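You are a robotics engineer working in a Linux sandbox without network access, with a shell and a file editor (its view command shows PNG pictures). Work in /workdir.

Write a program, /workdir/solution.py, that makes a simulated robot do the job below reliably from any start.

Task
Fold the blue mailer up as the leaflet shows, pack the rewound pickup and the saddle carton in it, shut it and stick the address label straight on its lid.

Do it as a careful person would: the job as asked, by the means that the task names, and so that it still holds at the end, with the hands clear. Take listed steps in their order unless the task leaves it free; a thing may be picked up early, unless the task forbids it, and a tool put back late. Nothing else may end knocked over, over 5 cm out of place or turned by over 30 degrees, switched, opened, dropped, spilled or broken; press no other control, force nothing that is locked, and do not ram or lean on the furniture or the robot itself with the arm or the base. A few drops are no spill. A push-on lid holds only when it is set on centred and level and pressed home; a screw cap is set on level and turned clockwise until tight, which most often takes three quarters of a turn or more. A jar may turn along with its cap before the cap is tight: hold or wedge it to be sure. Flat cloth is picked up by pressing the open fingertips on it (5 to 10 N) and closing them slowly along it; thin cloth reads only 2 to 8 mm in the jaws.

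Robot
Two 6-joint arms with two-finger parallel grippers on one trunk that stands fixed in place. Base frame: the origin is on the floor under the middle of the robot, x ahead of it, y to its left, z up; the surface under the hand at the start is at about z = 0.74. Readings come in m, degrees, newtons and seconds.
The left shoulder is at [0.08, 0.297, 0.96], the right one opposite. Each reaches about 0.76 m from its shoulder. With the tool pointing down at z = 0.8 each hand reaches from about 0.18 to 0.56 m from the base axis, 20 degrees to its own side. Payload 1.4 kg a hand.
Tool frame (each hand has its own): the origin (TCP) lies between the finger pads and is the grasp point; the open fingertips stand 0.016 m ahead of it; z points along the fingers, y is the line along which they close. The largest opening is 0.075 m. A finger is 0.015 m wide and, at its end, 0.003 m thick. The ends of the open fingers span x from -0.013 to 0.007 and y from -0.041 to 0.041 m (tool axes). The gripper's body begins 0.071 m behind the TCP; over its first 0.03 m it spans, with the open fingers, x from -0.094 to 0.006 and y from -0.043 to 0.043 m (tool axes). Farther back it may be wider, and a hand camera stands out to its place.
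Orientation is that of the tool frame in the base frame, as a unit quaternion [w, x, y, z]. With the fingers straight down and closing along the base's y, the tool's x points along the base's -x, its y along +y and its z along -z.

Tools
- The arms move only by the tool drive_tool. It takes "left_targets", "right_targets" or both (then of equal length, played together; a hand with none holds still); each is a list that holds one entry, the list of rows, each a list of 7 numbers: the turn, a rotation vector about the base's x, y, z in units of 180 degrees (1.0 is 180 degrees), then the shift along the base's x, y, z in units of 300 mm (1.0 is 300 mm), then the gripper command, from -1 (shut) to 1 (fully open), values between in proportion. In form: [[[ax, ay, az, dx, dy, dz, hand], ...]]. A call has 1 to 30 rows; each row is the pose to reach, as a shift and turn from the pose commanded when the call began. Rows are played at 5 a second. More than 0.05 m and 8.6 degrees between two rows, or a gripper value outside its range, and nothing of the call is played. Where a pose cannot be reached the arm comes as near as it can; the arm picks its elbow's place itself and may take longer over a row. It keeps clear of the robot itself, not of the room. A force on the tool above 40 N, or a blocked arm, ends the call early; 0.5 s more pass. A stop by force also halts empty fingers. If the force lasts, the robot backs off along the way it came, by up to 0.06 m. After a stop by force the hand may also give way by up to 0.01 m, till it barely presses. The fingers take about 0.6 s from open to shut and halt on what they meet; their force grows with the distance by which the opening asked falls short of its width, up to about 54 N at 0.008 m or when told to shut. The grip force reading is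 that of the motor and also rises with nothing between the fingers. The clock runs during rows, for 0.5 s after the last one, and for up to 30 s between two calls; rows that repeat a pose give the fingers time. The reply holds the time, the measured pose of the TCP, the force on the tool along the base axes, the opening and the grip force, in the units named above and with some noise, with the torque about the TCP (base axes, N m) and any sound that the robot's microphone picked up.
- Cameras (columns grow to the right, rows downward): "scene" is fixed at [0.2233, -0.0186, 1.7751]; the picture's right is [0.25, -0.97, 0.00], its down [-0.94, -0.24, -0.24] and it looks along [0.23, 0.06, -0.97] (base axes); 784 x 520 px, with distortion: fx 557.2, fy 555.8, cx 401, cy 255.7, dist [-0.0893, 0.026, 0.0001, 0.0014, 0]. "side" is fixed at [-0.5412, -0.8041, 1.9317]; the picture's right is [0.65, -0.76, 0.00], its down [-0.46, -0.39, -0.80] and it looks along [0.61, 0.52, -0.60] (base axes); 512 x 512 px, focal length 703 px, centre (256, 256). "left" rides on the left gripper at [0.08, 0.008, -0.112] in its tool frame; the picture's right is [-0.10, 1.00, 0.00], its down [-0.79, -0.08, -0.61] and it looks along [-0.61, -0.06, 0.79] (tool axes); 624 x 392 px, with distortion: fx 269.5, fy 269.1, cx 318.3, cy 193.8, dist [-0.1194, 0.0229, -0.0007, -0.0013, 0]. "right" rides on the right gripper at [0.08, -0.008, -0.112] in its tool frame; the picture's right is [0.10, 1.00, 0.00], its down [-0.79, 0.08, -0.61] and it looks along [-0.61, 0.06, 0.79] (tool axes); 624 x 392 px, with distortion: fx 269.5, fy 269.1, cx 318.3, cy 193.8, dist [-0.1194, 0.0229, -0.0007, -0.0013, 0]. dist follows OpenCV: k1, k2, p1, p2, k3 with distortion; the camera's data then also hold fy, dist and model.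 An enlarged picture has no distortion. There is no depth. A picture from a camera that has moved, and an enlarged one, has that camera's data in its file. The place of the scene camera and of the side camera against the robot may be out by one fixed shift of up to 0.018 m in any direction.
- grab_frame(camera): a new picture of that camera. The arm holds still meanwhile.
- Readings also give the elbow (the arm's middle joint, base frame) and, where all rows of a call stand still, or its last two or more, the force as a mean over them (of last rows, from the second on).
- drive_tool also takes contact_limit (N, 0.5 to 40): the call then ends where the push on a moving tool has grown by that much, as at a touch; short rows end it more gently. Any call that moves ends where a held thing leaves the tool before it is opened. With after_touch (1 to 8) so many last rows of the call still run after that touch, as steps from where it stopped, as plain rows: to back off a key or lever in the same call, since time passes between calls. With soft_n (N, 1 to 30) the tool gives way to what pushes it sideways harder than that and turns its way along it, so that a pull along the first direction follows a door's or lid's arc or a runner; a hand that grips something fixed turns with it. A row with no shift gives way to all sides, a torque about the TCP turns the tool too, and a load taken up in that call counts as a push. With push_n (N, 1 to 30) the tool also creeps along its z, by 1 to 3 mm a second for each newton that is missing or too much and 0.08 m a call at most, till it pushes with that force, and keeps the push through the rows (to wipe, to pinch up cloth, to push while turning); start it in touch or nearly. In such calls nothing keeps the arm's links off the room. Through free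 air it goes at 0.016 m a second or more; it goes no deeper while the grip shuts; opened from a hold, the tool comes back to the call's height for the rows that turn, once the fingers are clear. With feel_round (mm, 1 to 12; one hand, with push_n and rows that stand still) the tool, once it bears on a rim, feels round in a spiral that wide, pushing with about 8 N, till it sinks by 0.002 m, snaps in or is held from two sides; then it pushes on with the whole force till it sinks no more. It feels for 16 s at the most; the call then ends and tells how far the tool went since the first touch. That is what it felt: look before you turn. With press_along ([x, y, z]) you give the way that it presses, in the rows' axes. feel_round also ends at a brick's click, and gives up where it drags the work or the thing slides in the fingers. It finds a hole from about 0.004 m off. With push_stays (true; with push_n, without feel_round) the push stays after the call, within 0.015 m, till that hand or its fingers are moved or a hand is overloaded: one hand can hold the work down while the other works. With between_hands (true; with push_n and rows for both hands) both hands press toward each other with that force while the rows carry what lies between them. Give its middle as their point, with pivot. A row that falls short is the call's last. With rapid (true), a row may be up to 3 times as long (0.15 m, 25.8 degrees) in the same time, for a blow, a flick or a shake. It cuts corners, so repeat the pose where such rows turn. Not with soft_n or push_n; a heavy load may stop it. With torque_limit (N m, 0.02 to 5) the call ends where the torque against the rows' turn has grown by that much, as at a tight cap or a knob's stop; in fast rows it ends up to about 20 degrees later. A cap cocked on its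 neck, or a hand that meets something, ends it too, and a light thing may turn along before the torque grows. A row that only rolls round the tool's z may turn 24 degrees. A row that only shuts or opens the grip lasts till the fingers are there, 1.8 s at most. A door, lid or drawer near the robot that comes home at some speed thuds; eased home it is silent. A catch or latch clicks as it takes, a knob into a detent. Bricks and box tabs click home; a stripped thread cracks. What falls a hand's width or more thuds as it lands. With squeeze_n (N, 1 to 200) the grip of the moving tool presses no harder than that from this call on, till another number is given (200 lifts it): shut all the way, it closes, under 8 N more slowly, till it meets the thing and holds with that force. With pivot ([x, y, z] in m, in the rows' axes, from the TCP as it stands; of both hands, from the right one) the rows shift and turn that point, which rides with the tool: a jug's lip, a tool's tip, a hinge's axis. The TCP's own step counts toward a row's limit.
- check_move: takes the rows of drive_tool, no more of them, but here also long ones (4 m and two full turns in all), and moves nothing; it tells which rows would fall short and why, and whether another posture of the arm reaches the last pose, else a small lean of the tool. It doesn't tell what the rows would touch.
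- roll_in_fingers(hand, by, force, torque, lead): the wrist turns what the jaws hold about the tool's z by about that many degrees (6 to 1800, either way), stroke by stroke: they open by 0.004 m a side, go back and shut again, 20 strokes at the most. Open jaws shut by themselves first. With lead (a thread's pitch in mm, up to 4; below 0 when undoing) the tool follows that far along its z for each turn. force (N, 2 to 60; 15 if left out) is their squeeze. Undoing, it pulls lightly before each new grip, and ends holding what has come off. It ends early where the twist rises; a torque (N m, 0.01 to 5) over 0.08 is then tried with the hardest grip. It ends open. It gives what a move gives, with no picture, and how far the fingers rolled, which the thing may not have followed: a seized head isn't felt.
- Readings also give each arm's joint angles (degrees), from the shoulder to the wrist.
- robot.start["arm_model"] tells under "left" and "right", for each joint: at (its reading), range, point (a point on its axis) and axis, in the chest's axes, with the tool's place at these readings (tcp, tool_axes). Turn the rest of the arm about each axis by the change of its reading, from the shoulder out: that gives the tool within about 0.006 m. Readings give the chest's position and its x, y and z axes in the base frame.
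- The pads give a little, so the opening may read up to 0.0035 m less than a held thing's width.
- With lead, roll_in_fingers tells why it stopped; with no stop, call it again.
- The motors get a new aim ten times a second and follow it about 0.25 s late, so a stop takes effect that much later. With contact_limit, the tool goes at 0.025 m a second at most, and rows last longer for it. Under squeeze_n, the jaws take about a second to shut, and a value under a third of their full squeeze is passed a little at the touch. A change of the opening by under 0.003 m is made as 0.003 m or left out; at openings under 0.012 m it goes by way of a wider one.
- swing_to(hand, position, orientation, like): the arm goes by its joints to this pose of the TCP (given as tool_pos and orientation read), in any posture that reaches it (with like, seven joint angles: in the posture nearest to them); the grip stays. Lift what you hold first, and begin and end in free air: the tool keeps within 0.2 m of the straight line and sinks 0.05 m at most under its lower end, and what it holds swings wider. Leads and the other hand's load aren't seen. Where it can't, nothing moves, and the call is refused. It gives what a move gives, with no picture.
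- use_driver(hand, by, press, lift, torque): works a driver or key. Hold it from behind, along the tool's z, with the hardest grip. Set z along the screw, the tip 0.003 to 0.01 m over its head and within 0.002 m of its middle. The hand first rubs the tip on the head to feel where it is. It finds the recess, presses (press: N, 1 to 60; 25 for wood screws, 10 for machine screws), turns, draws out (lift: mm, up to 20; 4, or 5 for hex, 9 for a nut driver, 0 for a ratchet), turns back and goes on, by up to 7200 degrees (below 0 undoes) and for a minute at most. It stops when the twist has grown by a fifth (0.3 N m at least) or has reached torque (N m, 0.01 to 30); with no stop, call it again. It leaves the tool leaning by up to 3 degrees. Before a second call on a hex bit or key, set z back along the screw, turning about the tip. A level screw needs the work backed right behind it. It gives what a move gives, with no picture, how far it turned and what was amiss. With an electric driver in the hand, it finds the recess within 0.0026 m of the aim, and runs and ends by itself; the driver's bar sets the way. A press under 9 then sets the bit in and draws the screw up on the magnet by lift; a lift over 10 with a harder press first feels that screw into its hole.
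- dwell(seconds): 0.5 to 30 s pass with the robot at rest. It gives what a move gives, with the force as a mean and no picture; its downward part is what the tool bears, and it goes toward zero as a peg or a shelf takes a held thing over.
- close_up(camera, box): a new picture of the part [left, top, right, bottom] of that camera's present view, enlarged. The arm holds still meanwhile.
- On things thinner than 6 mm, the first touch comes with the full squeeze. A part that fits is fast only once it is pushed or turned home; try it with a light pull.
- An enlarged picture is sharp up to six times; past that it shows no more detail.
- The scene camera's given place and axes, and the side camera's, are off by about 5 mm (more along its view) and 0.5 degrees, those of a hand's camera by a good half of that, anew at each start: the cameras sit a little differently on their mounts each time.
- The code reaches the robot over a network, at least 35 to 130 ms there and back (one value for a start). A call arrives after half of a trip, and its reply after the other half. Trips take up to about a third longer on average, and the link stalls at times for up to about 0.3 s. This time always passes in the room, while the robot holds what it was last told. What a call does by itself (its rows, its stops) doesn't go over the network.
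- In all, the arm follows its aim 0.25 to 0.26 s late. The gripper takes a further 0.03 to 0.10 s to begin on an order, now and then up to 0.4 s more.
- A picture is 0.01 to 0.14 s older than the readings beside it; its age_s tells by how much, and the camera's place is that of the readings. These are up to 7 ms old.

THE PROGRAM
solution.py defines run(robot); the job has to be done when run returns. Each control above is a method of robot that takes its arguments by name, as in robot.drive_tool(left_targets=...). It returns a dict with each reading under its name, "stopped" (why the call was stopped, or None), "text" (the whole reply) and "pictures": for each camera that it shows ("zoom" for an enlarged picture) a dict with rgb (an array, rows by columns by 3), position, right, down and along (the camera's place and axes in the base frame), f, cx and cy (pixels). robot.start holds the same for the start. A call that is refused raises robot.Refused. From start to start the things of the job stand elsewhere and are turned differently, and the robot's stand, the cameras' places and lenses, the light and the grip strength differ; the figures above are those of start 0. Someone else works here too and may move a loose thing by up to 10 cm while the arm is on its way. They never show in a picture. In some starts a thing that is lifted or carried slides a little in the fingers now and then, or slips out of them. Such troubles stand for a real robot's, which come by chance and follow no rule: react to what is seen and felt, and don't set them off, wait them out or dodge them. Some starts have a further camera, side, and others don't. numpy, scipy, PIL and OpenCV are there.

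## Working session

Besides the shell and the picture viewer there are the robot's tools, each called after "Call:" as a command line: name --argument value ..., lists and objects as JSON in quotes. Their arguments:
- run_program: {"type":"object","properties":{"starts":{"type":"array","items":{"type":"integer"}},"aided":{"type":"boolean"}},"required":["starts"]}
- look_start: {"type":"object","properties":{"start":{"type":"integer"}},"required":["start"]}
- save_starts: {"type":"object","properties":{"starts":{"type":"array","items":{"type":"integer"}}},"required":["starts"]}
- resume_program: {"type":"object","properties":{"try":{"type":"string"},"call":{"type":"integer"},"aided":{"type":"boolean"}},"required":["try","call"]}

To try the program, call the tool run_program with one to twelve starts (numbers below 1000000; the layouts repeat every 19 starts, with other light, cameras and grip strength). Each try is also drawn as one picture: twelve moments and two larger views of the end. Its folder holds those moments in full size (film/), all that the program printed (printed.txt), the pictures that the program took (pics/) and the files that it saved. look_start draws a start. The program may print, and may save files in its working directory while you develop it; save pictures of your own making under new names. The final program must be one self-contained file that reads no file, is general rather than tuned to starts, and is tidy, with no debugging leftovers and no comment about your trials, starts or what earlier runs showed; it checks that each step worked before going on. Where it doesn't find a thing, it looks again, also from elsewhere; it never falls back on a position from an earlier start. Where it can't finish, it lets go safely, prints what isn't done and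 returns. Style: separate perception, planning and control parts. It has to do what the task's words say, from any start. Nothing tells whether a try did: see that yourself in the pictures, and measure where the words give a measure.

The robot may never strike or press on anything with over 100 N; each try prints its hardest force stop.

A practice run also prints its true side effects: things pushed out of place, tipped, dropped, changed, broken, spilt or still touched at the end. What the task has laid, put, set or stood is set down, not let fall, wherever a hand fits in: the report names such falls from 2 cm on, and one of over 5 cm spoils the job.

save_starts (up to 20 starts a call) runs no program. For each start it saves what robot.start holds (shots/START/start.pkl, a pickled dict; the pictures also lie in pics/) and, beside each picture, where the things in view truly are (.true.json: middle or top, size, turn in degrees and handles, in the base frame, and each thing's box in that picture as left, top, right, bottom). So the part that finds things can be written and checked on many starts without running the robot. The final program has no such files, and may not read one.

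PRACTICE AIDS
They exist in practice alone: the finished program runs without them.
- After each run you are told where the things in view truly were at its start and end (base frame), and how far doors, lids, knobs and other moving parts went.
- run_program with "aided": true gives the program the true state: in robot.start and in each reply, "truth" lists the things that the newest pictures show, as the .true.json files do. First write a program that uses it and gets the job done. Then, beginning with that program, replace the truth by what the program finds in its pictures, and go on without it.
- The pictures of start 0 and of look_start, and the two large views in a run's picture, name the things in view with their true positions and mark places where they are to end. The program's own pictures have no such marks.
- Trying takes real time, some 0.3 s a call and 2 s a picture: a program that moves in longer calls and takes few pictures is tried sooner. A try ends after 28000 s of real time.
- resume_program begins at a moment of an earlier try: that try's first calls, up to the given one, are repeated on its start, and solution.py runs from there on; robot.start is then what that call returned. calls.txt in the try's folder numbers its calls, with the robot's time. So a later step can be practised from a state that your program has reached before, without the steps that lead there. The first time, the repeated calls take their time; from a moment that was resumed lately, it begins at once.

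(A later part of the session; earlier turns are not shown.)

```bash
cd /workdir; cat src/55_strokes.py
```

```text
# ======================================================================================
# Planning: the strokes that fold the card
# ======================================================================================

def all_attitudes():
    """The hand's axes for every lean up to 72 degrees and every roll."""
    leans = [np.eye(3)] + [turn((cos(way), sin(way), 0), 12 * ring) for ring in range(1, 7)
                           for way in np.arange(0, 360, 360 / (8, 12, 18, 24, 36, 36)[ring - 1])]
    return np.array([lean @ turn(Z, roll) @ DOWN for lean in leans for roll in np.arange(0, 360, 22.5)])


ATTITUDES = all_attitudes()
LEANS = np.degrees(np.arccos(-ATTITUDES[:, 2, 2]))
LIFT_OPENING = 44.0
PIN_FORCE = 22.0
OUTER, INNER = -1, 1
TIP_BALLS = HAND_BALLS[HAND_BALLS[:, 2] > -50]


def tip_poses(mailer, point, *normals):
    """Poses of the shut fingers whose tip rests, at a point, on planes with these normals."""
    axes = mailer.frame[:3, :3] @ ATTITUDES
    return pose(point + sum((np.abs(normal @ axes) @ (6.5, 3, 0))[:, None] * normal for normal in normals), axes)


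def grip_axes(panel, slope, slant, sign):
    """Axes, in the flat blank's frame, of a hand that meets a panel's free edge.

    The fingers close across a plane that rises from the crease at the slope, and slant within that plane."""
    back = turn(Z, slant) @ PANELS[panel].outward
    return turn(PANELS[panel].axis, slope) @ np.c_[np.cross(back, sign * Z), sign * Z, -back]


def grip_pose(mailer, panel, tip, slant, sign):
    """The fingers on both faces of a panel, their tips at a point of the flat blank."""
    return mailer.panel_frames()[panel] @ pose((*tip, CARD / 2), grip_axes(panel, 0, slant, sign))


def push_stop(mailer, panel, point, force=0.0, gap=0.0, face=OUTER, finger=0, opening=0.0, touch=(), attitudes=ATTITUDES,
              flank=8.0, **more):
    """One finger (1 or -1), or both shut (0), on a face of a panel, the tip over a point of the flat blank.

    Where the finger leans past the panel's edge, its flank bears on that edge instead, which is avoided beyond some millimetres."""
    frame, outline, axes = mailer.panel_frames()[panel], PANELS[panel], mailer.frame[:3, :3] @ attitudes
    centres, radii = np.split(TIP_BALLS[finger * TIP_BALLS[:, 1] >= 0], [3], 1)
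    balls = centres @ np.swapaxes(frame[:3, :3].T @ axes, 1, 2)
    beside = np.maximum(((balls[..., :2] + point) @ outline.normals.T - outline.limits).max(-1), 0)
    reach = np.sqrt(np.maximum(radii.T ** 2 - beside ** 2, 0))
    depths = np.where((reach > 0) | (radii.T < 1.6), reach - face * balls[..., 2], -np.inf)
    depth = depths.max(1)
    heights = CARD / 2 + face * (CARD / 2 + gap + depth)
    places = apply(frame, np.c_[np.tile(point, (len(depth), 1)), heights]) - finger * opening / 2 * axes[:, :, 1]
    stop = Stop(pose(places, axes), mailer, opening, -face * force * frame[:3, 2], (panel, *touch), **more)
    stop.cost += 1.7 * (1 + attitudes[:, 2, 2]) + ((depth - depths[:, radii[:, 0] < 2].max(1)) / flank) ** 2
    return stop


def bent(mailer, shares, slope):
    """The mailer with a chain of creases bent further, each by its share, until the last panel has a slope."""
    more = max(slope - sum(mailer.angles[name] for name in shares), 0)
    return mailer.folded({name: mailer.angles[name] + share * more for name, share in shares.items()})


def pad_stop(mailer, panel, shares, point, lean, slant, sign, below=0.0, beyond=0.0, press=0.0, lift=0.0,
             opening=LIFT_OPENING, speed=30):
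    """The end of the outer finger's pad at a point of a panel's underside, or below it or farther in."""
    frame = mailer.panel_frames()[panel]
    along = -frame[:3, :3] @ PANELS[panel].outward
    axes = mailer.frame[:3, :3] @ grip_axes(panel, 90 - lean, slant, sign)
    at = apply(frame, (*point, 0)) + beyond * along - below * Z
    at[2] = max(at[2], mailer.frame[2, 3] + 3 * sin(lean) + 6 * abs(sin(slant)))
    return Stop(pose(at + sign * axes[:, 1] * opening / 2, axes), mailer, opening, press * along + lift * frame[:3, 2],
                ("table", *shares), speed=speed)


def pry_stroke(mailer, panel, edge, shares, slope, slant, sign):
    """Press a finger's pad against a cut edge that lies on the table and draw it up by friction."""
    def stop(state, **more):
        return pad_stop(state, panel, shares, edge, 7, slant, sign, **more)

    stops = [stop(mailer, below=-22, beyond=-6, speed=50), stop(mailer, below=9, beyond=-6, lift=-3.5),
             stop(mailer, below=9, beyond=5, press=7, lift=-3.5), stop(mailer, below=9, beyond=5, press=7, lift=-3)]
    stops += [stop(bent(mailer, shares, part * slope), beyond=5, press=7, lift=1.5 + part, speed=10 + 15 * part) for part in (0.1, 0.3, 0.5, 0.75, 1)]
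    raised = stops[-1].mailer
    stops.append(stop(raised, beyond=-10, speed=60))
    stops[-1].mailer = mailer.sprung_back({name: raised.angles[name] for name in shares})
    return stops[:4], stops[4:-1], stops[-1:]


def scoop_stroke(mailer, panel, edge, tip, shares, slope, slant, sign):
    """Bring a finger under the edge of a panel that stands a little off the table, slide in and grip it."""
    def stop(state, lean, slanted, point=edge, **more):
        return pad_stop(state, panel, shares, point, lean, slanted * slant, sign, **more)

    stops = [stop(mailer, 12, 0.3, below=-20, beyond=-9, speed=50), stop(mailer, 12, 0.3, below=9, beyond=-9, lift=-1.5),
             stop(mailer, 12, 0.3, below=9, beyond=2, press=4.5, lift=-1.5)]
    for part in (0.4, 0.55, 0.7, 0.85, 1):
        stops.append(stop(bent(mailer, shares, part * slope), 12 + (78 - slope) * (part - 0.25) / 0.75, part,
                          below=4, beyond=4 * part + 2, press=5 - 3 * part, lift=1))
    state = stops[-1].mailer
    stops.append(stop(state, 90 - slope, 1, tip, opening=16))
    stops[-1].ignore = (panel,)
    return stops + [Stop(grip_pose(state, panel, tip, slant, sign), state, 0, touch=("table", *shares), ignore=(panel,), speed=25)]


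def hold_down(mailer, wall, angle, opening):
    """The force with which a hand that turns a wall has to keep the base on the table."""
    return -Z * (0 if opening else 0.7 + mailer.torque(wall, angle) / 80)


def ear_grip(mailer, wall, side, tip, slant, sign):
    """Makes the stops of a hand that holds a wall's ear; the ear may be bent to any angle that leaves it room."""
    s, w, ear = SIDE[side], 1 if wall == "back" else -1, f"{side} {wall} ear"

    def stop(angle, opening=0.0, back=0.0, bends=np.arange(0, 61, 7.5), speed=45):
        bends = np.array([bend for bend in bends if 43.5 * sin(bend - 4) * -cos(angle) < 3.5 * sin(angle)] or [0])
        poses = [grip_pose(mailer.folded({wall: angle, ear: bend}), ear, (s * tip[0], w * tip[1]), s * w * slant, sign)
                 @ pose(-back * Z) for bend in bends]
        return Stop(poses, mailer.folded({wall: angle}), opening, hold_down(mailer, wall, angle, opening),
                    ("table", wall, f"{side} wing"), (ear,), bends ** 2 / 2500, speed)
    return stop


def turn_and_leave(stop, mailer, wall, ear, first, top):
    """Turn a gripped wall to an angle; then back to where it will rest, and let go."""
    rested = mailer.sprung_back({wall: top}, held=True)
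    rest, bend = rested.angles[wall], mailer.angles[ear] / 2
    there = [stop(angle) for angle in np.linspace(first, top, 2 + int((top - first) / 13))[1:-1]] + [stop(top, bends=[-6 if top < 120 else 0])]
    back = [stop(angle, speed=60) for angle in np.linspace(top, rest, 5)[1:]]
    for part, share in zip(back, (0.75, 0.5, 0.25, 0)):
        part.force = share * there[-1].force - (1 - share) * 0.7 * Z
    leave = [stop(rest, 26, away, np.maximum(bend + np.array([-15, -7, 0, 7]), 0), 60) for away in (0, 22, 45)]
    leave[-1].mailer = rested
    return there, back + leave


def raise_stroke(mailer, wall, side, top, tip, slope, slant, sign):
    """Scoop up an ear and turn its wall up by it: the stops to take hold, to turn, and to leave."""
    s, w, ear = SIDE[side], 1 if wall == "back" else -1, f"{side} {wall} ear"
    take = scoop_stroke(mailer, ear, (s * 127.5, w * 76), (s * tip[0], w * tip[1]), {ear: 1}, slope, s * w * slant, sign)
    mailer = mailer.sprung_back({ear: slope})
    return take, *turn_and_leave(ear_grip(mailer, wall, side, tip, slant, sign), mailer, wall, ear, mailer.angles[wall], top)


def regrip_stroke(mailer, wall, side, top, tip, ahead, slant, sign):
    """Grip the ear of a half-raised wall, the hand some degrees ahead of the wall, and turn the wall on."""
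    ear, stop = f"{side} {wall} ear", ear_grip(mailer, wall, side, tip, slant, sign)
    first, bends = mailer.angles[wall] + ahead, np.maximum(mailer.angles[ear] + np.array([-15, -7, 0, 7]), 0)
    take = [stop(first, opening, away, bends) for opening, away in ((48, 45), (48, 22), (48, 0), (0, 0))]
    for part in take[:-1]:
        part.mailer = mailer
        part.poses[:, :3, 3] += stop(mailer.angles[wall], bends=bends[:1]).pose[:3, 3] - take[-1].pose[:3, 3]
    return take, *turn_and_leave(stop, mailer, wall, ear, first, top)


def edge_hold_stroke(mailer, panel, angle, tip, depth, slant, sign, press):
    """Grip a raised panel, which brings its crease to an angle, just to have a hold on the mailer."""
    def stop(opening, away, state, press=0.0):
        axes = grip_pose(held, panel, tip, slant, sign)[:3, :3]
        return Stop(pose(grip_pose(state, panel, tip, slant, sign)[:3, 3], axes) @ pose(-away * Z), state, opening,
                    -Z * press, ("table", "tuck", *(name for name in PANELS if PANELS[name].parent == panel)), (panel,))

    held = mailer.folded({panel: angle})
    opened = [stop(44, part * depth, mailer) for part in (0, 0.5, 1)]
    return opened[::-1] + [stop(0, 0, held)], [stop(0, 0, held, press)], [stop(0, 0, held)] + opened


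def tipped(mailer, tilt=None):
    """The mailer rocked back until it lies on its lid, with its base and front wall in the air; or part of the way."""
    back = mailer.angles["back"] - (0 if mailer.angles["base"] > 10 else 3)
    return mailer.folded({"back": back, "base": back if tilt is None else tilt})


def tip_stroke(mailer, along):
    """Press the half-raised lid down to the table, where it stays."""
    def press(share, gap=0.0):
        return push_stop(tipped(mailer, share * tipped(mailer).angles["base"]), "lid", (along, 135), gap=gap, face=INNER, speed=45,
                         touch=("table", "back"))
    return [press(0, 14), press(0)], [press(share) for share in (0.3, 0.6, 0.9)], [press(1, 25)]


def lay_stroke(mailer, along, first, top, slant, sign):
    """Grip the front wall of the tipped mailer, the fingers at some slope, and lay the base down with that wall upright."""
    def stop(tilt, slope, opening=0.0, away=0.0, state=None):
        held = mailer.folded({"base": tilt, "front": slope - tilt})
        grip = grip_pose(held, "front", (along, -91), slant, sign)
        grip[:3, 3] = grip_pose(state or held, "front", (along, -91), slant, sign)[:3, 3]
        return Stop(grip @ pose(-away * Z), state or held, opening, -Z * (0 if opening else 0.5 + (slope - tilt) / 40),
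                    ("table", "front", *EARS["front"]), () if opening else ("front",), speed=60)

    mailer = tipped(mailer)
    tilt, rested = mailer.angles["base"], mailer.sprung_back({"front": top}).folded({"base": 0, "back": mailer.angles["back"] + 3})
    take = [stop(tilt, first, opening, away, mailer) for opening, away in ((56, 42), (56, 20), (56, 0), (0, 0))]
    there = [stop(tilt * (1 - share), first + share * (top - first)) for share in (0.25, 0.5, 0.75, 1)]
    return take, there, [stop(0, 76), stop(0, 76, 50, 0, rested), stop(0, 76, 50, 30, rested)]


def front_stroke(mailer, along):
    """Push the half-raised front wall right over."""
    def push(angle, load=1.0, gap=0.0, reach=46):
        return push_stop(mailer.folded({"front": angle}), "front", (along, -HALF_DEPTH - reach), load * mailer.torque("front", angle) / reach,
                         gap, touch=EARS["front"], speed=45)

    now, rest = mailer.angles["front"], mailer.sprung_back({"front": FULL_FOLD}, held=True).angles["front"]
    there = [push(angle) for angle in (60, 76, 92, 108, 124, 137, 147) if angle > now + 4]
    return [push(now, 0, 12), push(now, 0)], there, [push(130, 0.6), push(112, 0.3), push(95, 0), push(rest, 0, 10)]


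def ear_stroke(mailer, wall, side):
    """Push the ear of a raised wall right round; low down, and dragging it down so that the wall stays up."""
    s, w, ear = SIDE[side], 1 if wall == "back" else -1, f"{side} {wall} ear"

    def push(angle, load=0.0, gap=0.0, drag=0.0):
        state = mailer.folded({ear: angle, wall: mailer.angles[wall] + drag * max(84 - mailer.angles[wall], 0)})
        stop = push_stop(state, ear, (s * 117, w * (69 - 6 * drag)), load * mailer.torque(ear, angle) / 37, gap, touch=("table", "base"), flank=1.0, speed=55)
        stop.force[2] -= 1.2 * drag * (load > 0)
        return stop

    now = mailer.angles[ear]
    course = ((25, 2, 0), (50, 2, 0), (75, 1.5, 0.3), (100, 1, 0.7), (120, 1, 1), (138, 0.7, 1), (152, 0.5, 1))
    there = [push(angle, load, 0, drag) for angle, load, drag in course if angle > now + 5]
    return [push(now, 0, 13), push(now)], there, [push(130, 0.5, 0, 1), push(105, 0.1, 0, 1), push(88, 0, 3, 1), push(88, 0, 14)]


def side_creases(side):
    return [f"{side} {part}" for part in ("outer", "top", "inner")]


def side_parts(side):
    return [*side_creases(side), f"{side} front ear", f"{side} back ear"]


def flap_stop(mailer, side, sign, part, reach, wall, hem, lean, opening=0.0, inward=0.0, up=0.0, gap=0.0, speed=35):
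    """The inner finger on a side flap's inner wall, or the outer finger on its outer wall; the fingers close across the creases."""
    s, (outer, top, inner), panel = SIDE[side], side_creases(side), f"{side} {part}"
    ears = [f"{side} {wall} ear" for wall in EARS]
    angles = {outer: wall, top: min(hem, 90), inner: hem - 90} | dict.fromkeys(ears, wall)
    state = mailer.folded({name: max(angle, mailer.angles[name]) for name, angle in angles.items()})
    attitudes = np.array([grip_axes(outer, 90 - lean, s * slant, sign) for slant in range(-40, 11, 10)])
    stop = push_stop(state, panel, (PANELS[panel].hinge[0] + s * reach, 0), 0, gap, OUTER, sign if panel == inner else -sign, opening,
                     ("table", outer, top, inner), attitudes, speed=speed, ignore=(outer, top, inner, *ears) if panel == outer else ())
    stop.force = mailer.direction(-s * inward, 0, up)
    return stop


def stand_stroke(mailer, side, sign):
    """Get a finger under a side flap and lift it, close to its creases, until its outer wall stands."""
    outer, top, inner = side_creases(side)
    stop = functools.partial(flap_stop, mailer if mailer.rise(inner) > 6 else mailer.folded({top: 24}), side, sign, "inner")
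    take = [stop(72, 0, 0, 56, gap=14), stop(44, 0, 0, 58, gap=2)]
    there = [stop(*row) for row in ((33, 10, 36, 58, 0, 0.5, 1), (21, 22, 42, 60, 0, 1, 1), (13, 40, 45, 60, 0, 2, 0.5),
                                    (13, 62, 48, 60, 0, 2, 0), (13, 78, 50, 60, 0, 2, -0.5), (13, 90, 52, 60, 0, 2, -1))]
    return take, there, [stop(13, 70, 40, 60, speed=60), stop(13, 48, 30, 60, gap=12, speed=60)]


def roll_stroke(mailer, side, sign):
    """Back a side flap's outer wall with one finger, curl the flap over the ears with the other, and pinch it home."""
    stop = functools.partial(flap_stop, mailer, side, sign)
    take = [stop("inner", 13, 0, 0, 60, gap=12), stop("inner", 13, 0, 0, 60)]
    lift = [stop("inner", 13, 64, 42, 60, 12, 1.5, -0.5), stop("inner", 13, 80, 48, 60, 34, 2, -1)]
    curl = [stop("outer", *row) for row in ((37, 90, 50, 60, 40, 2.5, -1), (37, 90, 67, 48, 44, 2.5, -2), (37, 90, 85, 32, 46, 2.5, -2),
                                            (37, 90, 104, 16, 46, 2, -3), (35, 90, 122, 0, 42, 0, -3), (28, 90, 145, 0, 31, -1, -3),
                                            (27, 90, 165, 0, 20, 0, 2), (27, 90, 180, 0, 10, 0, 2))]
    leave = [stop("outer", 25, 90, 180, 0, 22, gap=6.5) for _ in range(2)]
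    leave[1].poses = pose(62 * Z) @ leave[1].poses
    return take, lift + curl, leave


def brace_stroke(mailer, side, lean, swing):
    """Lay the slanting edges of the open fingers on both ears of one side and press them down, which stands the walls upright."""
    s = SIDE[side]
    axes = mailer.frame[:3, :3] @ turn(Z, swing) @ turn(Y, s * lean) @ turn(Z, 90 - 90 * s) @ DOWN

    def stop(share, force, up=0.0, speed=30):
        state = mailer.folded({wall: mailer.angles[wall] + share * (91 - mailer.angles[wall]) for wall in EARS})
        front, back = (apply(state.panel_frames()[f"{side} {wall} ear"], (s * 116, w * 98.3, CARD / 2)) for wall, w in zip(EARS, (-1, 1)))
        opening = np.clip((back - front) @ mailer.direction(0, 1) - 8, 0, FULL_OPENING)
        return Stop(pose((front + back) / 2 + up * Z + axes @ (15, 0, 9), axes), state, opening, -force * Z,
                    ignore=[f"{side} {wall} ear" for wall in EARS], speed=speed)

    return [stop(0, 0, 18), stop(0, 3)], [stop(0, 7), stop(0.5, 9), stop(1, 12)], [stop(1, 0, 4), stop(1, 0, 25, 60)]


def tuck_stroke(mailer, along):
    """Push the tuck right over while the other hand holds the lid."""
    def push(angle, load=1.0, gap=0.0, reach=39):
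        return push_stop(mailer.folded({"tuck": angle}), "tuck", (along, LID_END + reach), load * mailer.torque("tuck", angle) / reach,
                         gap, touch=("lid",), flank=3.0, speed=55)

    now, rest = mailer.angles["tuck"], mailer.sprung_back({"tuck": 148}, held=True).angles["tuck"]
    there = [push(angle) for angle in (15, 32, 50, 68, 86, 108, 128, 148) if angle > now + 4]
    return [push(now, 0, 13), push(now, 0)], there, [push(128, 0.6), push(108, 0.3), push(rest, 0), push(rest, 0, 14)]


def wing_stroke(mailer, side):
    """Push a wing of the upright lid right round, low down so that the lid gives little."""
    wing = f"{side} wing"

    def push(angle, load=0.0, gap=0.0, lid=0.0):
        state = mailer.folded({wing: angle, "lid": mailer.angles["lid"] + lid})
        return push_stop(state, wing, (SIDE[side] * 109, 155), load * mailer.torque(wing, angle) / 37, gap, touch=("lid",), flank=2.0, speed=55)

    now = mailer.angles[wing]
    course = ((22, 1, 5), (45, 1, 8), (70, 1, 5), (95, 1, 0), (118, 1, -3), (138, 1, -4), (155, 1, -5))
    there = [push(angle, load, 0, lid) for angle, load, lid in course if angle > now + 5]
    return [push(now, 0, 13), push(now)], there, [push(132, 0.5), push(108, 0.1), push(88, 0, 3), push(88, 0, 14)]


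def shut_stroke(mailer, leaning, slant, sign):
    """Wedge lid and tuck between the fingers, lower them until the tuck is behind the front wall, and press the lid home."""
    def stop(lid, lean, depth, opening, press=0.0, down=0.0, gap=0.0):
        frame = mailer.folded({"lid": lid}).panel_frames()["lid"]
        behind, across = apply(frame, (0, LID_END - depth, -gap)), mailer.direction(0, -cos(leaning * lean), -sin(leaning * lean))
        _, along, inside = apply(inverse(frame), behind + opening * across) - (0, LID_END, CARD)
        tuck = np.clip(np.degrees(np.arctan2(inside, along)), min(mailer.angles["tuck"], 90), 180) if inside > 0 else 90
        back = turn(across, slant) @ np.cross(across, mailer.direction(1, 0))
        axes = np.c_[np.cross(back, sign * across), sign * across, -back]
        return Stop(pose(behind + across * opening / 2 + 6 * abs(sin(slant)) * back, axes), mailer.folded({"lid": lid, "tuck": tuck}),
                    opening, press * frame[:3, 2] - down * Z, ("lid", "tuck", "front"), speed=32, toward=frame[:3, 2])

    now = mailer.angles["lid"]
    take = [stop(now, now / 2, *row) for row in ((-22, 43, 0, 0, 6), (0, 41, 0, 0, 5), (17, 37, 0, 2, 3), (30, 29, 0, 3))]
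    lower = [stop(*row) for row in ((14, 6, 32, 29, 2, 3.5), (28, 14, 33, 29, 3, 2.5), (42, 22, 34, 29, 3, 1), (56, 29, 35, 29, 3), (68, 34, 35, 31, 3))
             if row[0] > now + 5]
    home = [stop(*row) for row in ((70, 22, 34, 38, 3), (73, 8, 31, 50, 3), (81, 0, 28, 60, 3), (92, 0, 26, 60, 5))]
    return take, lower + home, [stop(90, 0, 26, 60), stop(90, 0, 26, 60, gap=25)]


def spots_near(x, y, xs, ys):
    """Places to hold the card down, each with a cost for its distance from the best."""
    return [(a, b, np.hypot(a - x, b - y) / 30) for a in xs for b in ys]


def ear_spots(wall, side):
    s, w = SIDE[side], 1 if wall == "back" else -1
    return spots_near(-s * 10, w * 10, [-s * x for x in (10, 35, 50)], [w * y for y in (-15, 10)])


def far_spots(side):
    return spots_near(-SIDE[side] * 45, 0, [-SIDE[side] * x for x in (25, 45, 60)], (-18, 0, 18))


def pry_ways(mailer, panel):
    """Ways to lift an ear or a side flap that lies on the table, so that it stays a little off it."""
    side, part = panel.split()[:2]
    s = SIDE[side]
    if part in EARS:
        edges, shares, slope, spots = [(s * 127.5, 76 if part == "back" else -76)], {panel: 1}, 42, ear_spots(part, side)
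    else:
        edges, shares, slope, spots = [(s * 204.3, y) for y in (-22, 22)], dict(zip(side_creases(side), (0.08, 0.7, 0.22))), 64, far_spots(side)
    return [Way(side, abs(slant) / 10, pry_stroke, panel, edge, shares, slope, slant, sign, spots=spots)
            for edge in edges for slant in (0, 20, -20) for sign in (1, -1)]


def raise_ways(mailer):
    return [Way(hand, (100 - top) / 10, raise_stroke, "back", hand, top, (109, 88), 45, slant, SIDE[hand],
                spots=ear_spots("back", hand), lifts=f"{hand} back ear")
            for hand in HANDS for top in (100, 88) for slant in (31, 34)]


def tip_ways(mailer):
    return [Way(hand, 0, tip_stroke, SIDE[hand] * 45) for hand in HANDS]


def lay_ways(mailer):
    return [Way(hand, (first - 60) / 25 + (100 - top) / 40 + slant / 40, lay_stroke, SIDE[hand] * 32, first, top, SIDE[hand] * slant, sign)
            for hand in HANDS for first in (60, 76) for top in (100, 90) for slant in (0, 22) for sign in (1, -1)]


def front_ways(mailer):
    return [Way(hand, along / 60, front_stroke, SIDE[hand] * along,
                spots=spots_near(0, 15, [-SIDE[hand] * x for x in (0, 15, 30, 45)], (10, 30))) for hand in HANDS for along in (22, 40)]


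def overfold_ways(mailer):
    return [Way(hand, ahead / 25 + mailer.angles[f"{OTHER[hand]} back ear"] / 10, regrip_stroke, "back", hand, 143, (111, 85), ahead, slant, -SIDE[hand],
                spots=spots_near(-SIDE[hand] * 120, 0, [-SIDE[hand] * x for x in (120, 135, 165)], (-30, 0)))
            for hand in HANDS for ahead in (12, 22) for slant in (55, 59)]


def ear_ways(mailer, wall, side):
    return [Way(side, 0, ear_stroke, wall, side, spots=far_spots(side))]


def stand_ways(mailer, side):
    return [Way(side, 0, stand_stroke, side, sign, spots=far_spots(side), lifts=f"{side} inner") for sign in (1, -1)]


def roll_ways(mailer, side):
    """The first side is rolled with the walls braced upright; after that they stand, and the box is held by its front wall."""
    holds = front_hold_ways(mailer, OTHER[side], 10) if mailer.angles[f"{OTHER[side]} inner"] > 70 else brace_ways(mailer, OTHER[side])
    return [Way(side, 0, roll_stroke, side, sign, holds=holds) for sign in (1, -1)]


def front_hold_ways(mailer, hand, press=0.7):
    return [Way(hand, 0.3 + abs(slant - 20) / 50, edge_hold_stroke, "front", np.clip(mailer.angles["front"], 76, 89), (SIDE[hand] * 30, -93), 42,
                SIDE[hand] * slant, sign, press) for slant in (0, 22, 38) for sign in (1, -1)]


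def brace_ways(mailer, side):
    return [Way(side, abs(lean - 42) / 8 + abs(swing) / 15, brace_stroke, side, lean, swing) for lean in (42, 34) for swing in (0, 15, -15, 28, -28)]


def tuck_ways(mailer):
    return [Way(hand, along / 60, tuck_stroke, SIDE[hand] * along, holds=lid_hold_ways(mailer, OTHER[hand]), pushes=True) for hand in HANDS for along in (10, 35)]


def lid_hold_ways(mailer, hand):
    """The lid is gripped across a flat wing, the fingers slanting so that their heel stays clear of the tuck."""
    s = SIDE[hand]
    return [Way(hand, abs(slant - 56) / 40, edge_hold_stroke, "lid", max(mailer.angles["lid"], 0), (s * 59, 155), 70, -s * slant, sign, 3)
            for slant, sign in ((40, -s), (52, -s), (64, -s), (74, s), (82, s))]


def wing_ways(mailer, side):
    return [Way(side, 0, wing_stroke, side, holds=front_hold_ways(mailer, OTHER[side], 12), pushes=True)]


def shut_ways(mailer):
    return [Way(hand, abs(slant) / 15 + 4 * (1 - leaning), shut_stroke, leaning, slant, sign, pushes=True)
            for hand in HANDS for leaning in (1, 0.8) for slant in (0, 15, -15) for sign in (1, -1)]


def ear_hold_stroke(mailer, wall, side, slant, sign):
    """Scoop up the ear of a flat wall just to have a hold on the mailer."""
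    take = raise_stroke(mailer, wall, side, 0, (105, 80), 45, slant, sign)[0]
    held = take[-1]
    leave = [Stop(held.pose @ pose(-away * Z), held.mailer, 18, touch=held.touch, ignore=held.ignore) for away in (0, 20, 45)]
    leave[-1].mailer = mailer.sprung_back({f"{side} {wall} ear": 45})
    return take, [], leave


def holding_ways(mailer):
    """Ways to take hold of the mailer in order to slide it."""
    ways = []
    for hand, (wall, angle) in itertools.product(HANDS, ((wall, mailer.angles[wall]) for wall in EARS)):
        s = SIDE[hand]
        if angle < 12:
            ways += [Way(hand, 3 + abs(slant) / 30, ear_hold_stroke, wall, hand, slant, s, spots=ear_spots(wall, hand), lifts=f"{hand} {wall} ear")
                     for slant in (0, 20, -15)]
        elif wall == "front" and angle > 40:
            ways += front_hold_ways(mailer, hand)
    return ways


def carry(stop, goal):
    """Stops that slide the mailer to another place while the hand holds it as at this stop."""
    start = stop.mailer.frame
    count = int(np.ceil(np.linalg.norm((goal - start)[:2, 3]) / 50 + np.linalg.norm(turn_between(start, goal)) / 14 - 0.01))
    return [stop.at(blend(start, goal, (i + 1) / count)) for i in range(count)]


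def thing_stop(mailer, name, frame, pitch, roll, apart, up, opening, speed=55):
    """The fingers across a thing's width, or some way above that."""
    grip = pose((0, 0, 6), turn(Y, pitch) @ turn(Z, roll) @ DOWN)
    stop = Stop(pose(up * Z) @ frame @ grip, mailer, min(SIZES[name][1] + opening, 72), speed=speed,
                touch=("table", "base", "front", "back", "lid", "tuck"), ignore=(name,))
    stop.apart = apart
    return stop


def pick_stroke(mailer, name, start, pitch, roll):
    stop = functools.partial(thing_stop, mailer, name, start, pitch, roll, True)
    return [stop(55, 30), stop(25, 30), stop(0, 30, 40), stop(0, -7, 30)], [stop(22, -7)], []


def transfer_stroke(mailer, name, start, pitch, roll, goal):
    """Grip a thing; lift it and lower it at a goal, from over the box's walls if that is where it goes; and leave it."""
    in_box = np.linalg.norm(goal[:3, 3] - mailer.point(0, 0)) < 60
    take, lift, _ = pick_stroke(mailer, name, start, pitch, roll)
    stop, high = functools.partial(thing_stop, mailer, name, goal, pitch, roll, not in_box), 72 if in_box else 22
    return take, lift + [stop(high, -7), stop(high / 2, -7), stop(8, -7), stop(-1, -7, 20)], [stop(0, 4, 20), stop(35, 4), stop(75, 4)]


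def pick_ways(name, start):
    return [Way(hand, abs(pitch) / 30, pick_stroke, name, start, pitch, roll) for hand in HANDS for roll in (0, 180) for pitch in (0, 14, -14, 26, -26)]


def transfer_ways(picks, goals):
    """Ways to take a thing to one of some (pose, cost) goals after one of some ways to pick it up."""
    return [Way(pick.hand, pick.cost + cost, transfer_stroke, *pick.details, goal @ pose(axes=turn(Z, flip)))
            for pick in picks for goal, cost in goals for flip in (0, 180)]


def berths(mailer, name):
    """Where a thing is set down in the box, as (pose, cost); tilted a little for the hand to clear the lid."""
    rows = {"carton": ((19, 17), (19, 23)), "pickup": ((-15, 4), (-13, 8))}[name]
    return [(mailer.frame @ pose((0, y, CARD + SIZES[name][1] / 2 * sin(tilt)), turn(X, tilt)), i / 2) for i, (y, tilt) in enumerate(rows)]


def lying_flat(mailer):
    return [name for name in PANELS if mailer.panel_frames()[name][2, 2] > 0.995]


def pin_stop(mailer, spots, aside=0.0):
    """The stop of a hand that holds the card down, at best leaning aside (along X) by some degrees; spots are (x, y, cost)."""
    steep = LEANS < 50
    leaning = 2.7 * ((ATTITUDES[steep, :2, 2] + (sin(aside), 0)) ** 2).sum(1) * (3 if aside else 1)
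    cost = np.concatenate([leaning + extra for _, _, extra in spots])
    poses = np.concatenate([tip_poses(mailer, mailer.point(x, y, CARD), Z)[steep] for x, y, _ in spots])
    return Stop(poses, mailer, 0, -PIN_FORCE * Z, ("table", *lying_flat(mailer)), cost=cost, speed=30)


def plan_pin(arm, room, stop, states, others):
    """Choose a pinning pose that is clear of the other arm and of the mailer in all its states."""
    order = np.argsort(stop.cost)
    best = np.inf
    for first in range(0, len(order), 400):
        chosen = order[first:first + 400]
        if stop.cost[chosen[0]] > best:
            break
        cost = rate(arm, room, stop, chosen, others)
        for state in states:
            chosen, cost = chosen[np.isfinite(cost)], cost[np.isfinite(cost)]
            later = Stop(stop.poses, state, stop.opening, touch=stop.touch, cost=stop.cost)
            cost = np.maximum(cost, rate(arm, room, later, chosen, None))
        if cost.min(initial=np.inf) < best:
            best, stop.pose = cost.min(), stop.poses[chosen[cost.argmin()]]
    return best
```

```bash
cd /workdir; cat src/57_places.py src/60_control.py
```

```text
# ======================================================================================
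# Planning: which way to do a step, and where the mailer has to lie for it
# ======================================================================================

FAR_ENOUGH = 330.0


class Way:
    """One way to do a step: the hand, what speaks against it, and how its strokes follow from the mailer.

    The strokes are three lists of stops: to take up the card, to bend it, and to leave it. Meanwhile the other hand presses
    the card down at one of the spots, or takes one of the holds. A way that lifts a panel needs it a little off the table."""

    def __init__(self, hand, cost, maker, *details, spots=(), holds=(), lifts=None, pushes=False):
        self.hand, self.cost, self.maker, self.details = hand, cost, maker, details
        self.spots, self.holds, self.lifts, self.pushes = spots, holds, lifts, pushes

    def strokes(self, mailer):
        return self.maker(mailer, *self.details)


def best_way(arms, room, mailer, ways, others=None, helped=False):
    """The cheapest way that works, alone or with the other hand's help: (cost, way, its strokes with their poses chosen)."""
    rated = []
    for way in sorted(ways, key=lambda way: way.cost):
        if way.cost < min([np.inf] + [entry[0] for entry in rated]) + 3 * helped:
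            strokes = way.strokes(mailer)
            rated.append((way.cost + plan_stroke(arms[way.hand], room, sum(strokes, []), others), way, strokes))
    best = (np.inf, None, None)
    for cost, way, strokes in sorted(rated, key=lambda entry: entry[0])[:6]:
        if cost < best[0] - 1.5 * helped:
            cost += best_help(arms, room, way, sum(strokes, []))[0] if helped else 0
            best = (cost, way, strokes) if cost < best[0] else best
    return best


def swept(arm, stops):
    return arm.balls(arm.solve(np.array([stop.pose for stop in stops]))[0], np.array([stop.opening for stop in stops]))


def in_place(stops):
    """Those of a way's stops that the other hand helps with: of a way that slides the mailer, just taking hold."""
    if np.allclose(stops[0].mailer.frame, stops[-1].mailer.frame):
        return stops
    return stops[:1 + [stop.opening for stop in stops].index(0)]


def best_help(arms, room, way, stops):
    """What the other hand does best during a way's stops, a pinning stop or a way to hold, and what that adds to their cost."""
    stops = in_place(stops)
    arm, other, mailer = arms[way.hand], arms[OTHER[way.hand]], stops[0].mailer
    free, path, states = plan_stroke(arm, room, stops), swept(arm, stops), [stop.mailer for stop in stops[2::2]]
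    best = (np.inf if way.spots or way.holds else 0, None)

    def weigh(help_, cost, held):
        return (cost + plan_stroke(arm, room, stops, swept(other, [held])) - free if cost < best[0] else np.inf), help_

    for aside in (0, 15, 28, 40) if way.spots else ():
        pin = pin_stop(mailer, way.spots, SIDE[other.name] * aside)
        if best[0] > aside / 20:
            best = min(best, weigh(pin, plan_pin(other, room, pin, states, None if aside else path) + aside ** 2 / 1200, pin), key=lambda entry: entry[0])
    for hold in way.holds:
        if best[0] > hold.cost:
            take, there, back = hold.strokes(mailer)
            best = min(best, weigh(hold, hold.cost + plan_stroke(other, room, take + there + back), (take + there)[-1]), key=lambda entry: entry[0])
    return best


HAND_OUTLINE = np.array([(x, y, -104) for x in (-81, -7) for y in (-30, 30)] + [(87, 0, -138), (-44, 0, -140), (-44, 0, -181)])
CARD_MARKS = [(name, point) for name, point, _, _ in outline_marks(14)]


def card_points(mailer):
    """Points along the edges of all panels, in the mailer's own frame."""
    frames = mailer.moved(np.eye(4)).panel_frames()
    return np.array([apply(frames[name], point) for name, point in CARD_MARKS])


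def clear_places(room, mailer):
    """Poses on the table to which the mailer can slide without touching anything, its own first."""
    places = np.array([flat_pose(x, y, yaw, TABLE) for x in range(260, 441, 20) for y in range(-180, 181, 20)
                       for yaw in range(-130, -49, 10)])
    needed = np.array([(x, y, 0, 1) for x in (-135, 135) for y in (-100, 100)]).T
    corners = places @ needed
    places = places[(corners[:, 0].min(1) > room.near_edge - 25) & (corners[:, 1].max(1) < room.left_edge - 10)]
    points = card_points(mailer)
    blocks = [*room.blocks.values(), PLATFORM]

    def gap(frames):
        moved = (points @ np.swapaxes(frames[:, :3, :3], 1, 2) + frames[:, None, :3, 3]).reshape(-1, 3).astype(np.float32)
        return np.array([block.distances(moved).reshape(len(frames), -1).min(1) for block in blocks]).T

    now = gap(mailer.frame[None])
    for share in (1, 0.75, 0.5, 0.25):
        if len(places):
            least = 14 if share == 1 else np.minimum(now, 10) - 1
            places = places[(gap(np.array([blend(mailer.frame, place, share) for place in places])) > least).all(1)]
    return np.concatenate([mailer.frame[None], places])


def joint_costs(arm, stops, places):
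    """For each place of the mailer, a first guess at a stroke's cost from the joints' limits and the platform."""
    costs, shifts = np.zeros(len(places)), places @ inverse(stops[0].mailer.frame)
    stops = [stop for stop in stops if not stop.apart]
    for stop in stops[:1] + stops[:0:-3]:
        left = np.flatnonzero(np.isfinite(costs))
        poses = shifts[left, None] @ stop.poses[np.argsort(stop.cost)[:60]]
        outline = (poses[..., None, :3, 3] + HAND_OUTLINE @ np.swapaxes(poses[..., :3, :3], -1, -2)).reshape(-1, 3)
        clear = PLATFORM.distances(outline).reshape(*poses.shape[:2], len(HAND_OUTLINE)).min(-1) > 26
        slack = np.where(clear, arm.solve(poses)[1], 0).max(1)
        costs[left] = np.maximum(costs[left], np.where(slack < 5, np.inf, np.maximum(20 - slack, 0) ** 2 / 100))
    return costs


def find_place(arms, room, mailer, needs):
    """Where to slide the mailer so that each need is met by one of its (way, stops): (cost, pose, ways)."""
    places = clear_places(room, mailer)
    apart = np.linalg.norm(places[:, None, :2, 3] - places[:, :2, 3], axis=-1) + 150 * np.linalg.norm(places[:, None, :2, 0] - places[:, :2, 0], axis=-1)
    travel = apart[0] / 200 + 0.5 * (apart[0] > 0)
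    guesses = [np.array([way.cost + joint_costs(arms[way.hand], stops, places) for way, stops in need]) for need in needs]
    best, found = (np.inf, None, None), 0
    for _ in range(150):
        totals = travel + sum(guess.min(0) for guess in guesses)
        k = totals.argmin()
        if totals[k] >= best[0] or found > 5:
            break
        cost, ways = travel[k], []
        for need, guess in zip(needs, guesses):
            i = guess[:, k].argmin()
            way, stops = need[i]
            ways.append(way)
            stops = [stop.at(places[k]) for stop in stops]
            cost += way.cost + plan_stroke(arms[way.hand], room, stops)
            cost += best_help(arms, room, way, stops)[0] / 2 if cost < best[0] else 0
            if not np.isfinite(cost):
                guess[i] += 0.1 + 0.5 * (apart[k] < 45)
                guess[:, apart[k] < 45] += 0.05
                guess[i, k] = np.inf
                break
        else:
            best, found, travel[k] = min(best, (cost, places[k], ways), key=lambda x: x[0]), found + 1, np.inf
    return best


def carried(way, goal):
    """A way of gripping the card, with the mailer slid to another place before it is let go."""
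    def strokes(mailer):
        take, there, back = way.strokes(mailer)
        return take, there + carry((take + there)[-1], goal), [stop.at(goal) for stop in back]
    return Way(way.hand, way.cost, strokes, spots=way.spots, lifts=way.lifts)


def place_for(arms, room, mailer, steps):
    """Where the mailer lies best for the first of some steps, and for as many of the next as may be."""
    needs, state = [], mailer
    for step in steps:
        needs.append([(way, sum(way.strokes(state), [])) for way in step(state)])
        state = needs[-1][0][1][-1].mailer
    found = [find_place(arms, room, mailer, needs[:count]) for count in range(1, len(needs) + 1)]
    return min(enumerate(found), key=lambda entry: entry[1][0] - 4.5 * entry[0])[1][1]


def distance_from_work(mailer, frame):
    """How far a thing lies from where the blank is now, and from where it and the hands will be."""
    at = frame[:3, 3]
    return min(2.2 * mailer.distances(at[None])[0] + 100, *(np.linalg.norm((at - middle)[:2]) for middle in (mailer.point(0, 0), (350, 0, 0))))


def parking_places(arm, room, mailer, name):
    """Free places on the table for a thing within an arm's reach, as (pose, cost), the farthest from the work first."""
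    outline = box_corners(np.add(SIZES[name], (0, 24, 0)) * (1, 1, 0), (0, 0, 8))
    outline = np.concatenate([outline * (share, 1, 1) for share in (1, 0.5, 0)])
    places = []
    for x, y, yaw in itertools.product(range(220, 601, 20), room.left_edge - np.arange(40, 170, 15), (0, 45, 90, 135)):
        frame = flat_pose(x, y, yaw, TABLE)
        points = apply(frame, outline)
        on_table = points[:, 1].max() < room.left_edge - 8 and points[:, 0].min() > room.near_edge + 15
        in_reach = arm.solve(natural_pose(arm, frame[:3, 3], 12))[1] > 9
        if on_table and in_reach and all(thing.distances(points).min() > 18 for thing in (mailer, *room.without([name]).blocks.values())):
            places.append((frame, max(FAR_ENOUGH - distance_from_work(mailer, frame), 0) / 12 + abs(x - 480) / 150))
    return sorted(places, key=lambda place: place[1])
# ======================================================================================
# Control
# ======================================================================================

HARDEST_PUSH = 8.5


class Rig:
    """Drives the arms along true fingertip poses and takes calibrated pictures."""

    def __init__(self, robot):
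        self.robot = robot
        self.reply = start = robot.start
        self.arms = {hand: Arm(hand, start["arm_model"][hand], start["chest position"]) for hand in HANDS}
        self.calibration = Calibration(self.arms)
        self.lenses = {name: View(picture) for name, picture in start["pictures"].items()}
        self.mounts = {hand: inverse(self.read_tip(hand)) @ self.lenses[hand].given for hand in HANDS}
        self.command = {hand: self.read_tip(hand) for hand in HANDS}
        self.grip = dict.fromkeys(HANDS, FULL_OPENING)
        self.clicks = 0

    def read_tip(self, hand):
        w, x, y, z = self.reply[f"{hand}_orientation"]
        axes = Rotation.from_quat([x, y, z, w]).as_matrix()
        return pose(1000 * np.array(self.reply[f"{hand}_tool_pos"]), axes) @ TIP_IN_TOOL

    def motor(self, hand):
        return np.radians(np.array(self.reply[f"{hand}_joint angles"])[REAL_JOINTS])

    def tip(self, hand):
        """Where the fingertips truly are."""
        arm = self.arms[hand]
        return arm.forward(arm.true_joints(arm.solve(self.read_tip(hand))[0]))

    def opening(self, hand):
        return 1000 * self.reply[f"{hand}_opening"]

    def force(self, hand):
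        return np.array(self.reply[f"{hand}_wrist_force"])

    def balls(self, hand):
        return self.arms[hand].balls(self.arms[hand].solve(self.tip(hand))[0][None], self.opening(hand))

    def commanded(self, hand, stop):
        """The pose to command so that the fingertips truly come to a stop's pose and press with its force."""
        arm = self.arms[hand]
        q, slack = arm.solve(stop.pose)
        if slack < -12:
            raise Trouble(f"a pose is out of the {hand} arm's reach")
        return arm.forward(arm.motor_joints(q) + (arm.lead(q, stop.force) if stop.force.any() else 0))

    def follow(self, hand, stops, hold=1, **options):
        """Move a hand through some stops and keep it at the last for some rows; gives False if the robot cut the move short."""
        poses = np.array([self.command[hand]] + [self.commanded(hand, stop) for stop in stops])
        grips = np.array([self.grip[hand]] + [stop.opening for stop in stops])
        steps = np.array([stop.speed for stop in stops]) / 5
        durations = [np.linalg.norm(np.diff(poses[:, :3, 3], axis=0), axis=1) / np.minimum(steps, 42),
                     np.linalg.norm(turn_between(poses[:-1], poses[1:]), axis=1) / np.minimum(steps * 0.6, 7.5),
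                     np.abs(np.diff(grips)) / (2 * steps)]
        clock = np.r_[0, np.cumsum(1e-6 + np.max(durations, 0))]
        times = np.r_[np.linspace(0, clock[-1], int(np.ceil(clock[-1])) + 1)[1:], [clock[-1]] * hold]
        places = np.interp(times, clock, np.arange(len(clock)))
        legs = np.minimum(places.astype(int), len(stops) - 1)
        rows = [(blend(*poses[leg:leg + 2], place - leg), grip) for leg, place, grip in zip(legs, places, np.interp(times, clock, grips))]
        while rows:
            if self.send(hand, rows[:30], **options):
                rows = rows[30:]
                continue
            slipped = re.search(r"row (\d+).*left the tool", self.reply["stopped"] or "")
            if not slipped:
                return False
            rows = rows[max(int(slipped[1]) - 2, 1):]
            rows = self.lead_in(hand, *rows[0]) + rows[1:] if rows else []
        return True

    def push(self, hand, stops):
        """Follow stops that press on the card; where the fingers lag, press harder until they get there."""
        arm, more = self.arms[hand], 0.0
        for stop in stops:
            way, q = unit(stop.force if stop.toward is None else stop.toward), arm.solve(stop.pose)[0]
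            give, planned = (arm.forward(q + arm.lead(q, way)) - stop.pose)[:3, 3] @ way, stop.force @ way
            for _ in range(4):
                more = np.clip(more, -planned, HARDEST_PUSH - planned)
                self.follow(hand, [Stop(stop.pose, stop.mailer, stop.opening, stop.force + more * way, speed=stop.speed)], hold=0)
                lag, hardest = (stop.pose - self.tip(hand))[:3, 3] @ way, planned + more > HARDEST_PUSH - 0.1
                more += 0.9 * lag / give
                if lag < 3 or hardest:
                    break

    def lead_in(self, hand, tip, grip):
        """Rows from the present command to another that is near."""
        return [(blend(self.command[hand], tip, share), grip) for share in (0.25, 0.5, 0.75, 1)]

    def send(self, hand, rows, **options):
        """Play (pose, opening) rows; gives whether all were played. A stop slackens both arms, so the other's push is renewed."""
        start, tools = self.command[hand] @ inverse(TIP_IN_TOOL), np.array([tip for tip, _ in rows]) @ inverse(TIP_IN_TOOL)
        targets = np.c_[turn_between(start, tools) / 180, (tools - start)[:, :3, 3] / 300, [2 * grip / FULL_OPENING - 1 for _, grip in rows]]
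        self.reply = self.robot.drive_tool(**{f"{hand}_targets": [targets.tolist()]}, **options)
        self.clicks += "click" in self.reply["text"]
        self.command[hand], self.grip[hand] = rows[-1]
        if not self.reply["stopped"] and "out of reach" not in self.reply["text"]:
            return True
        self.command[hand] = self.read_tip(hand)
        if self.reply["stopped"]:
            other, stopped = OTHER[hand], self.reply["stopped"]
            pushing, self.command[other] = self.command[other], self.read_tip(other)
            if np.linalg.norm((pushing - self.command[other])[:3, 3]) > 8 and "left the tool" in stopped:
                self.send(other, self.lead_in(other, pushing, self.grip[other]))
                self.reply = self.reply | {"stopped": stopped}
        return False

    def wait(self, seconds):
        self.reply = self.robot.dwell(seconds=seconds)

    def look(self, camera, around=None, radius=None):
        """A picture, enlarged to a ball round a point if one is given."""
        if around is None:
            self.reply = self.reply | self.robot.grab_frame(camera=camera)
            return self.placed(View(self.reply["pictures"][camera]), camera)
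        lens = self.lenses[camera]
        frame = self.camera_frame(camera)
        half = radius * lens.focal[0] / np.linalg.norm(around - frame[:3, 3]) * lens.size / lens.size[1]
        half = np.clip(half, lens.size / 12, lens.size / 2 - 1)
        middle = np.clip(lens.project(around, frame), half, lens.size - half)
        self.reply = self.reply | self.robot.close_up(camera=camera, box=[int(v) for v in (*middle - half, *middle + half)])
        return self.placed(View(self.reply["pictures"]["zoom"]), camera)

    def camera_frame(self, camera):
        mount = small_motion(self.calibration.mounts.get(camera, np.zeros(6)))
        return (self.tip(camera) @ self.mounts[camera] if camera in HANDS else self.lenses[camera].given) @ mount

    def placed(self, view, camera):
        if camera in HANDS:
            arm = self.arms[camera]
            view.hand, view.mount = camera, self.mounts[camera]
            view.motor = arm.solve(self.read_tip(camera))[0]
            view.sag = arm.sag(view.motor)
        view.frame = self.camera_frame(camera)
        view.arms = np.concatenate([np.c_[self.balls(hand)[0], BALL_RADII] for hand in HANDS])
        return view
```

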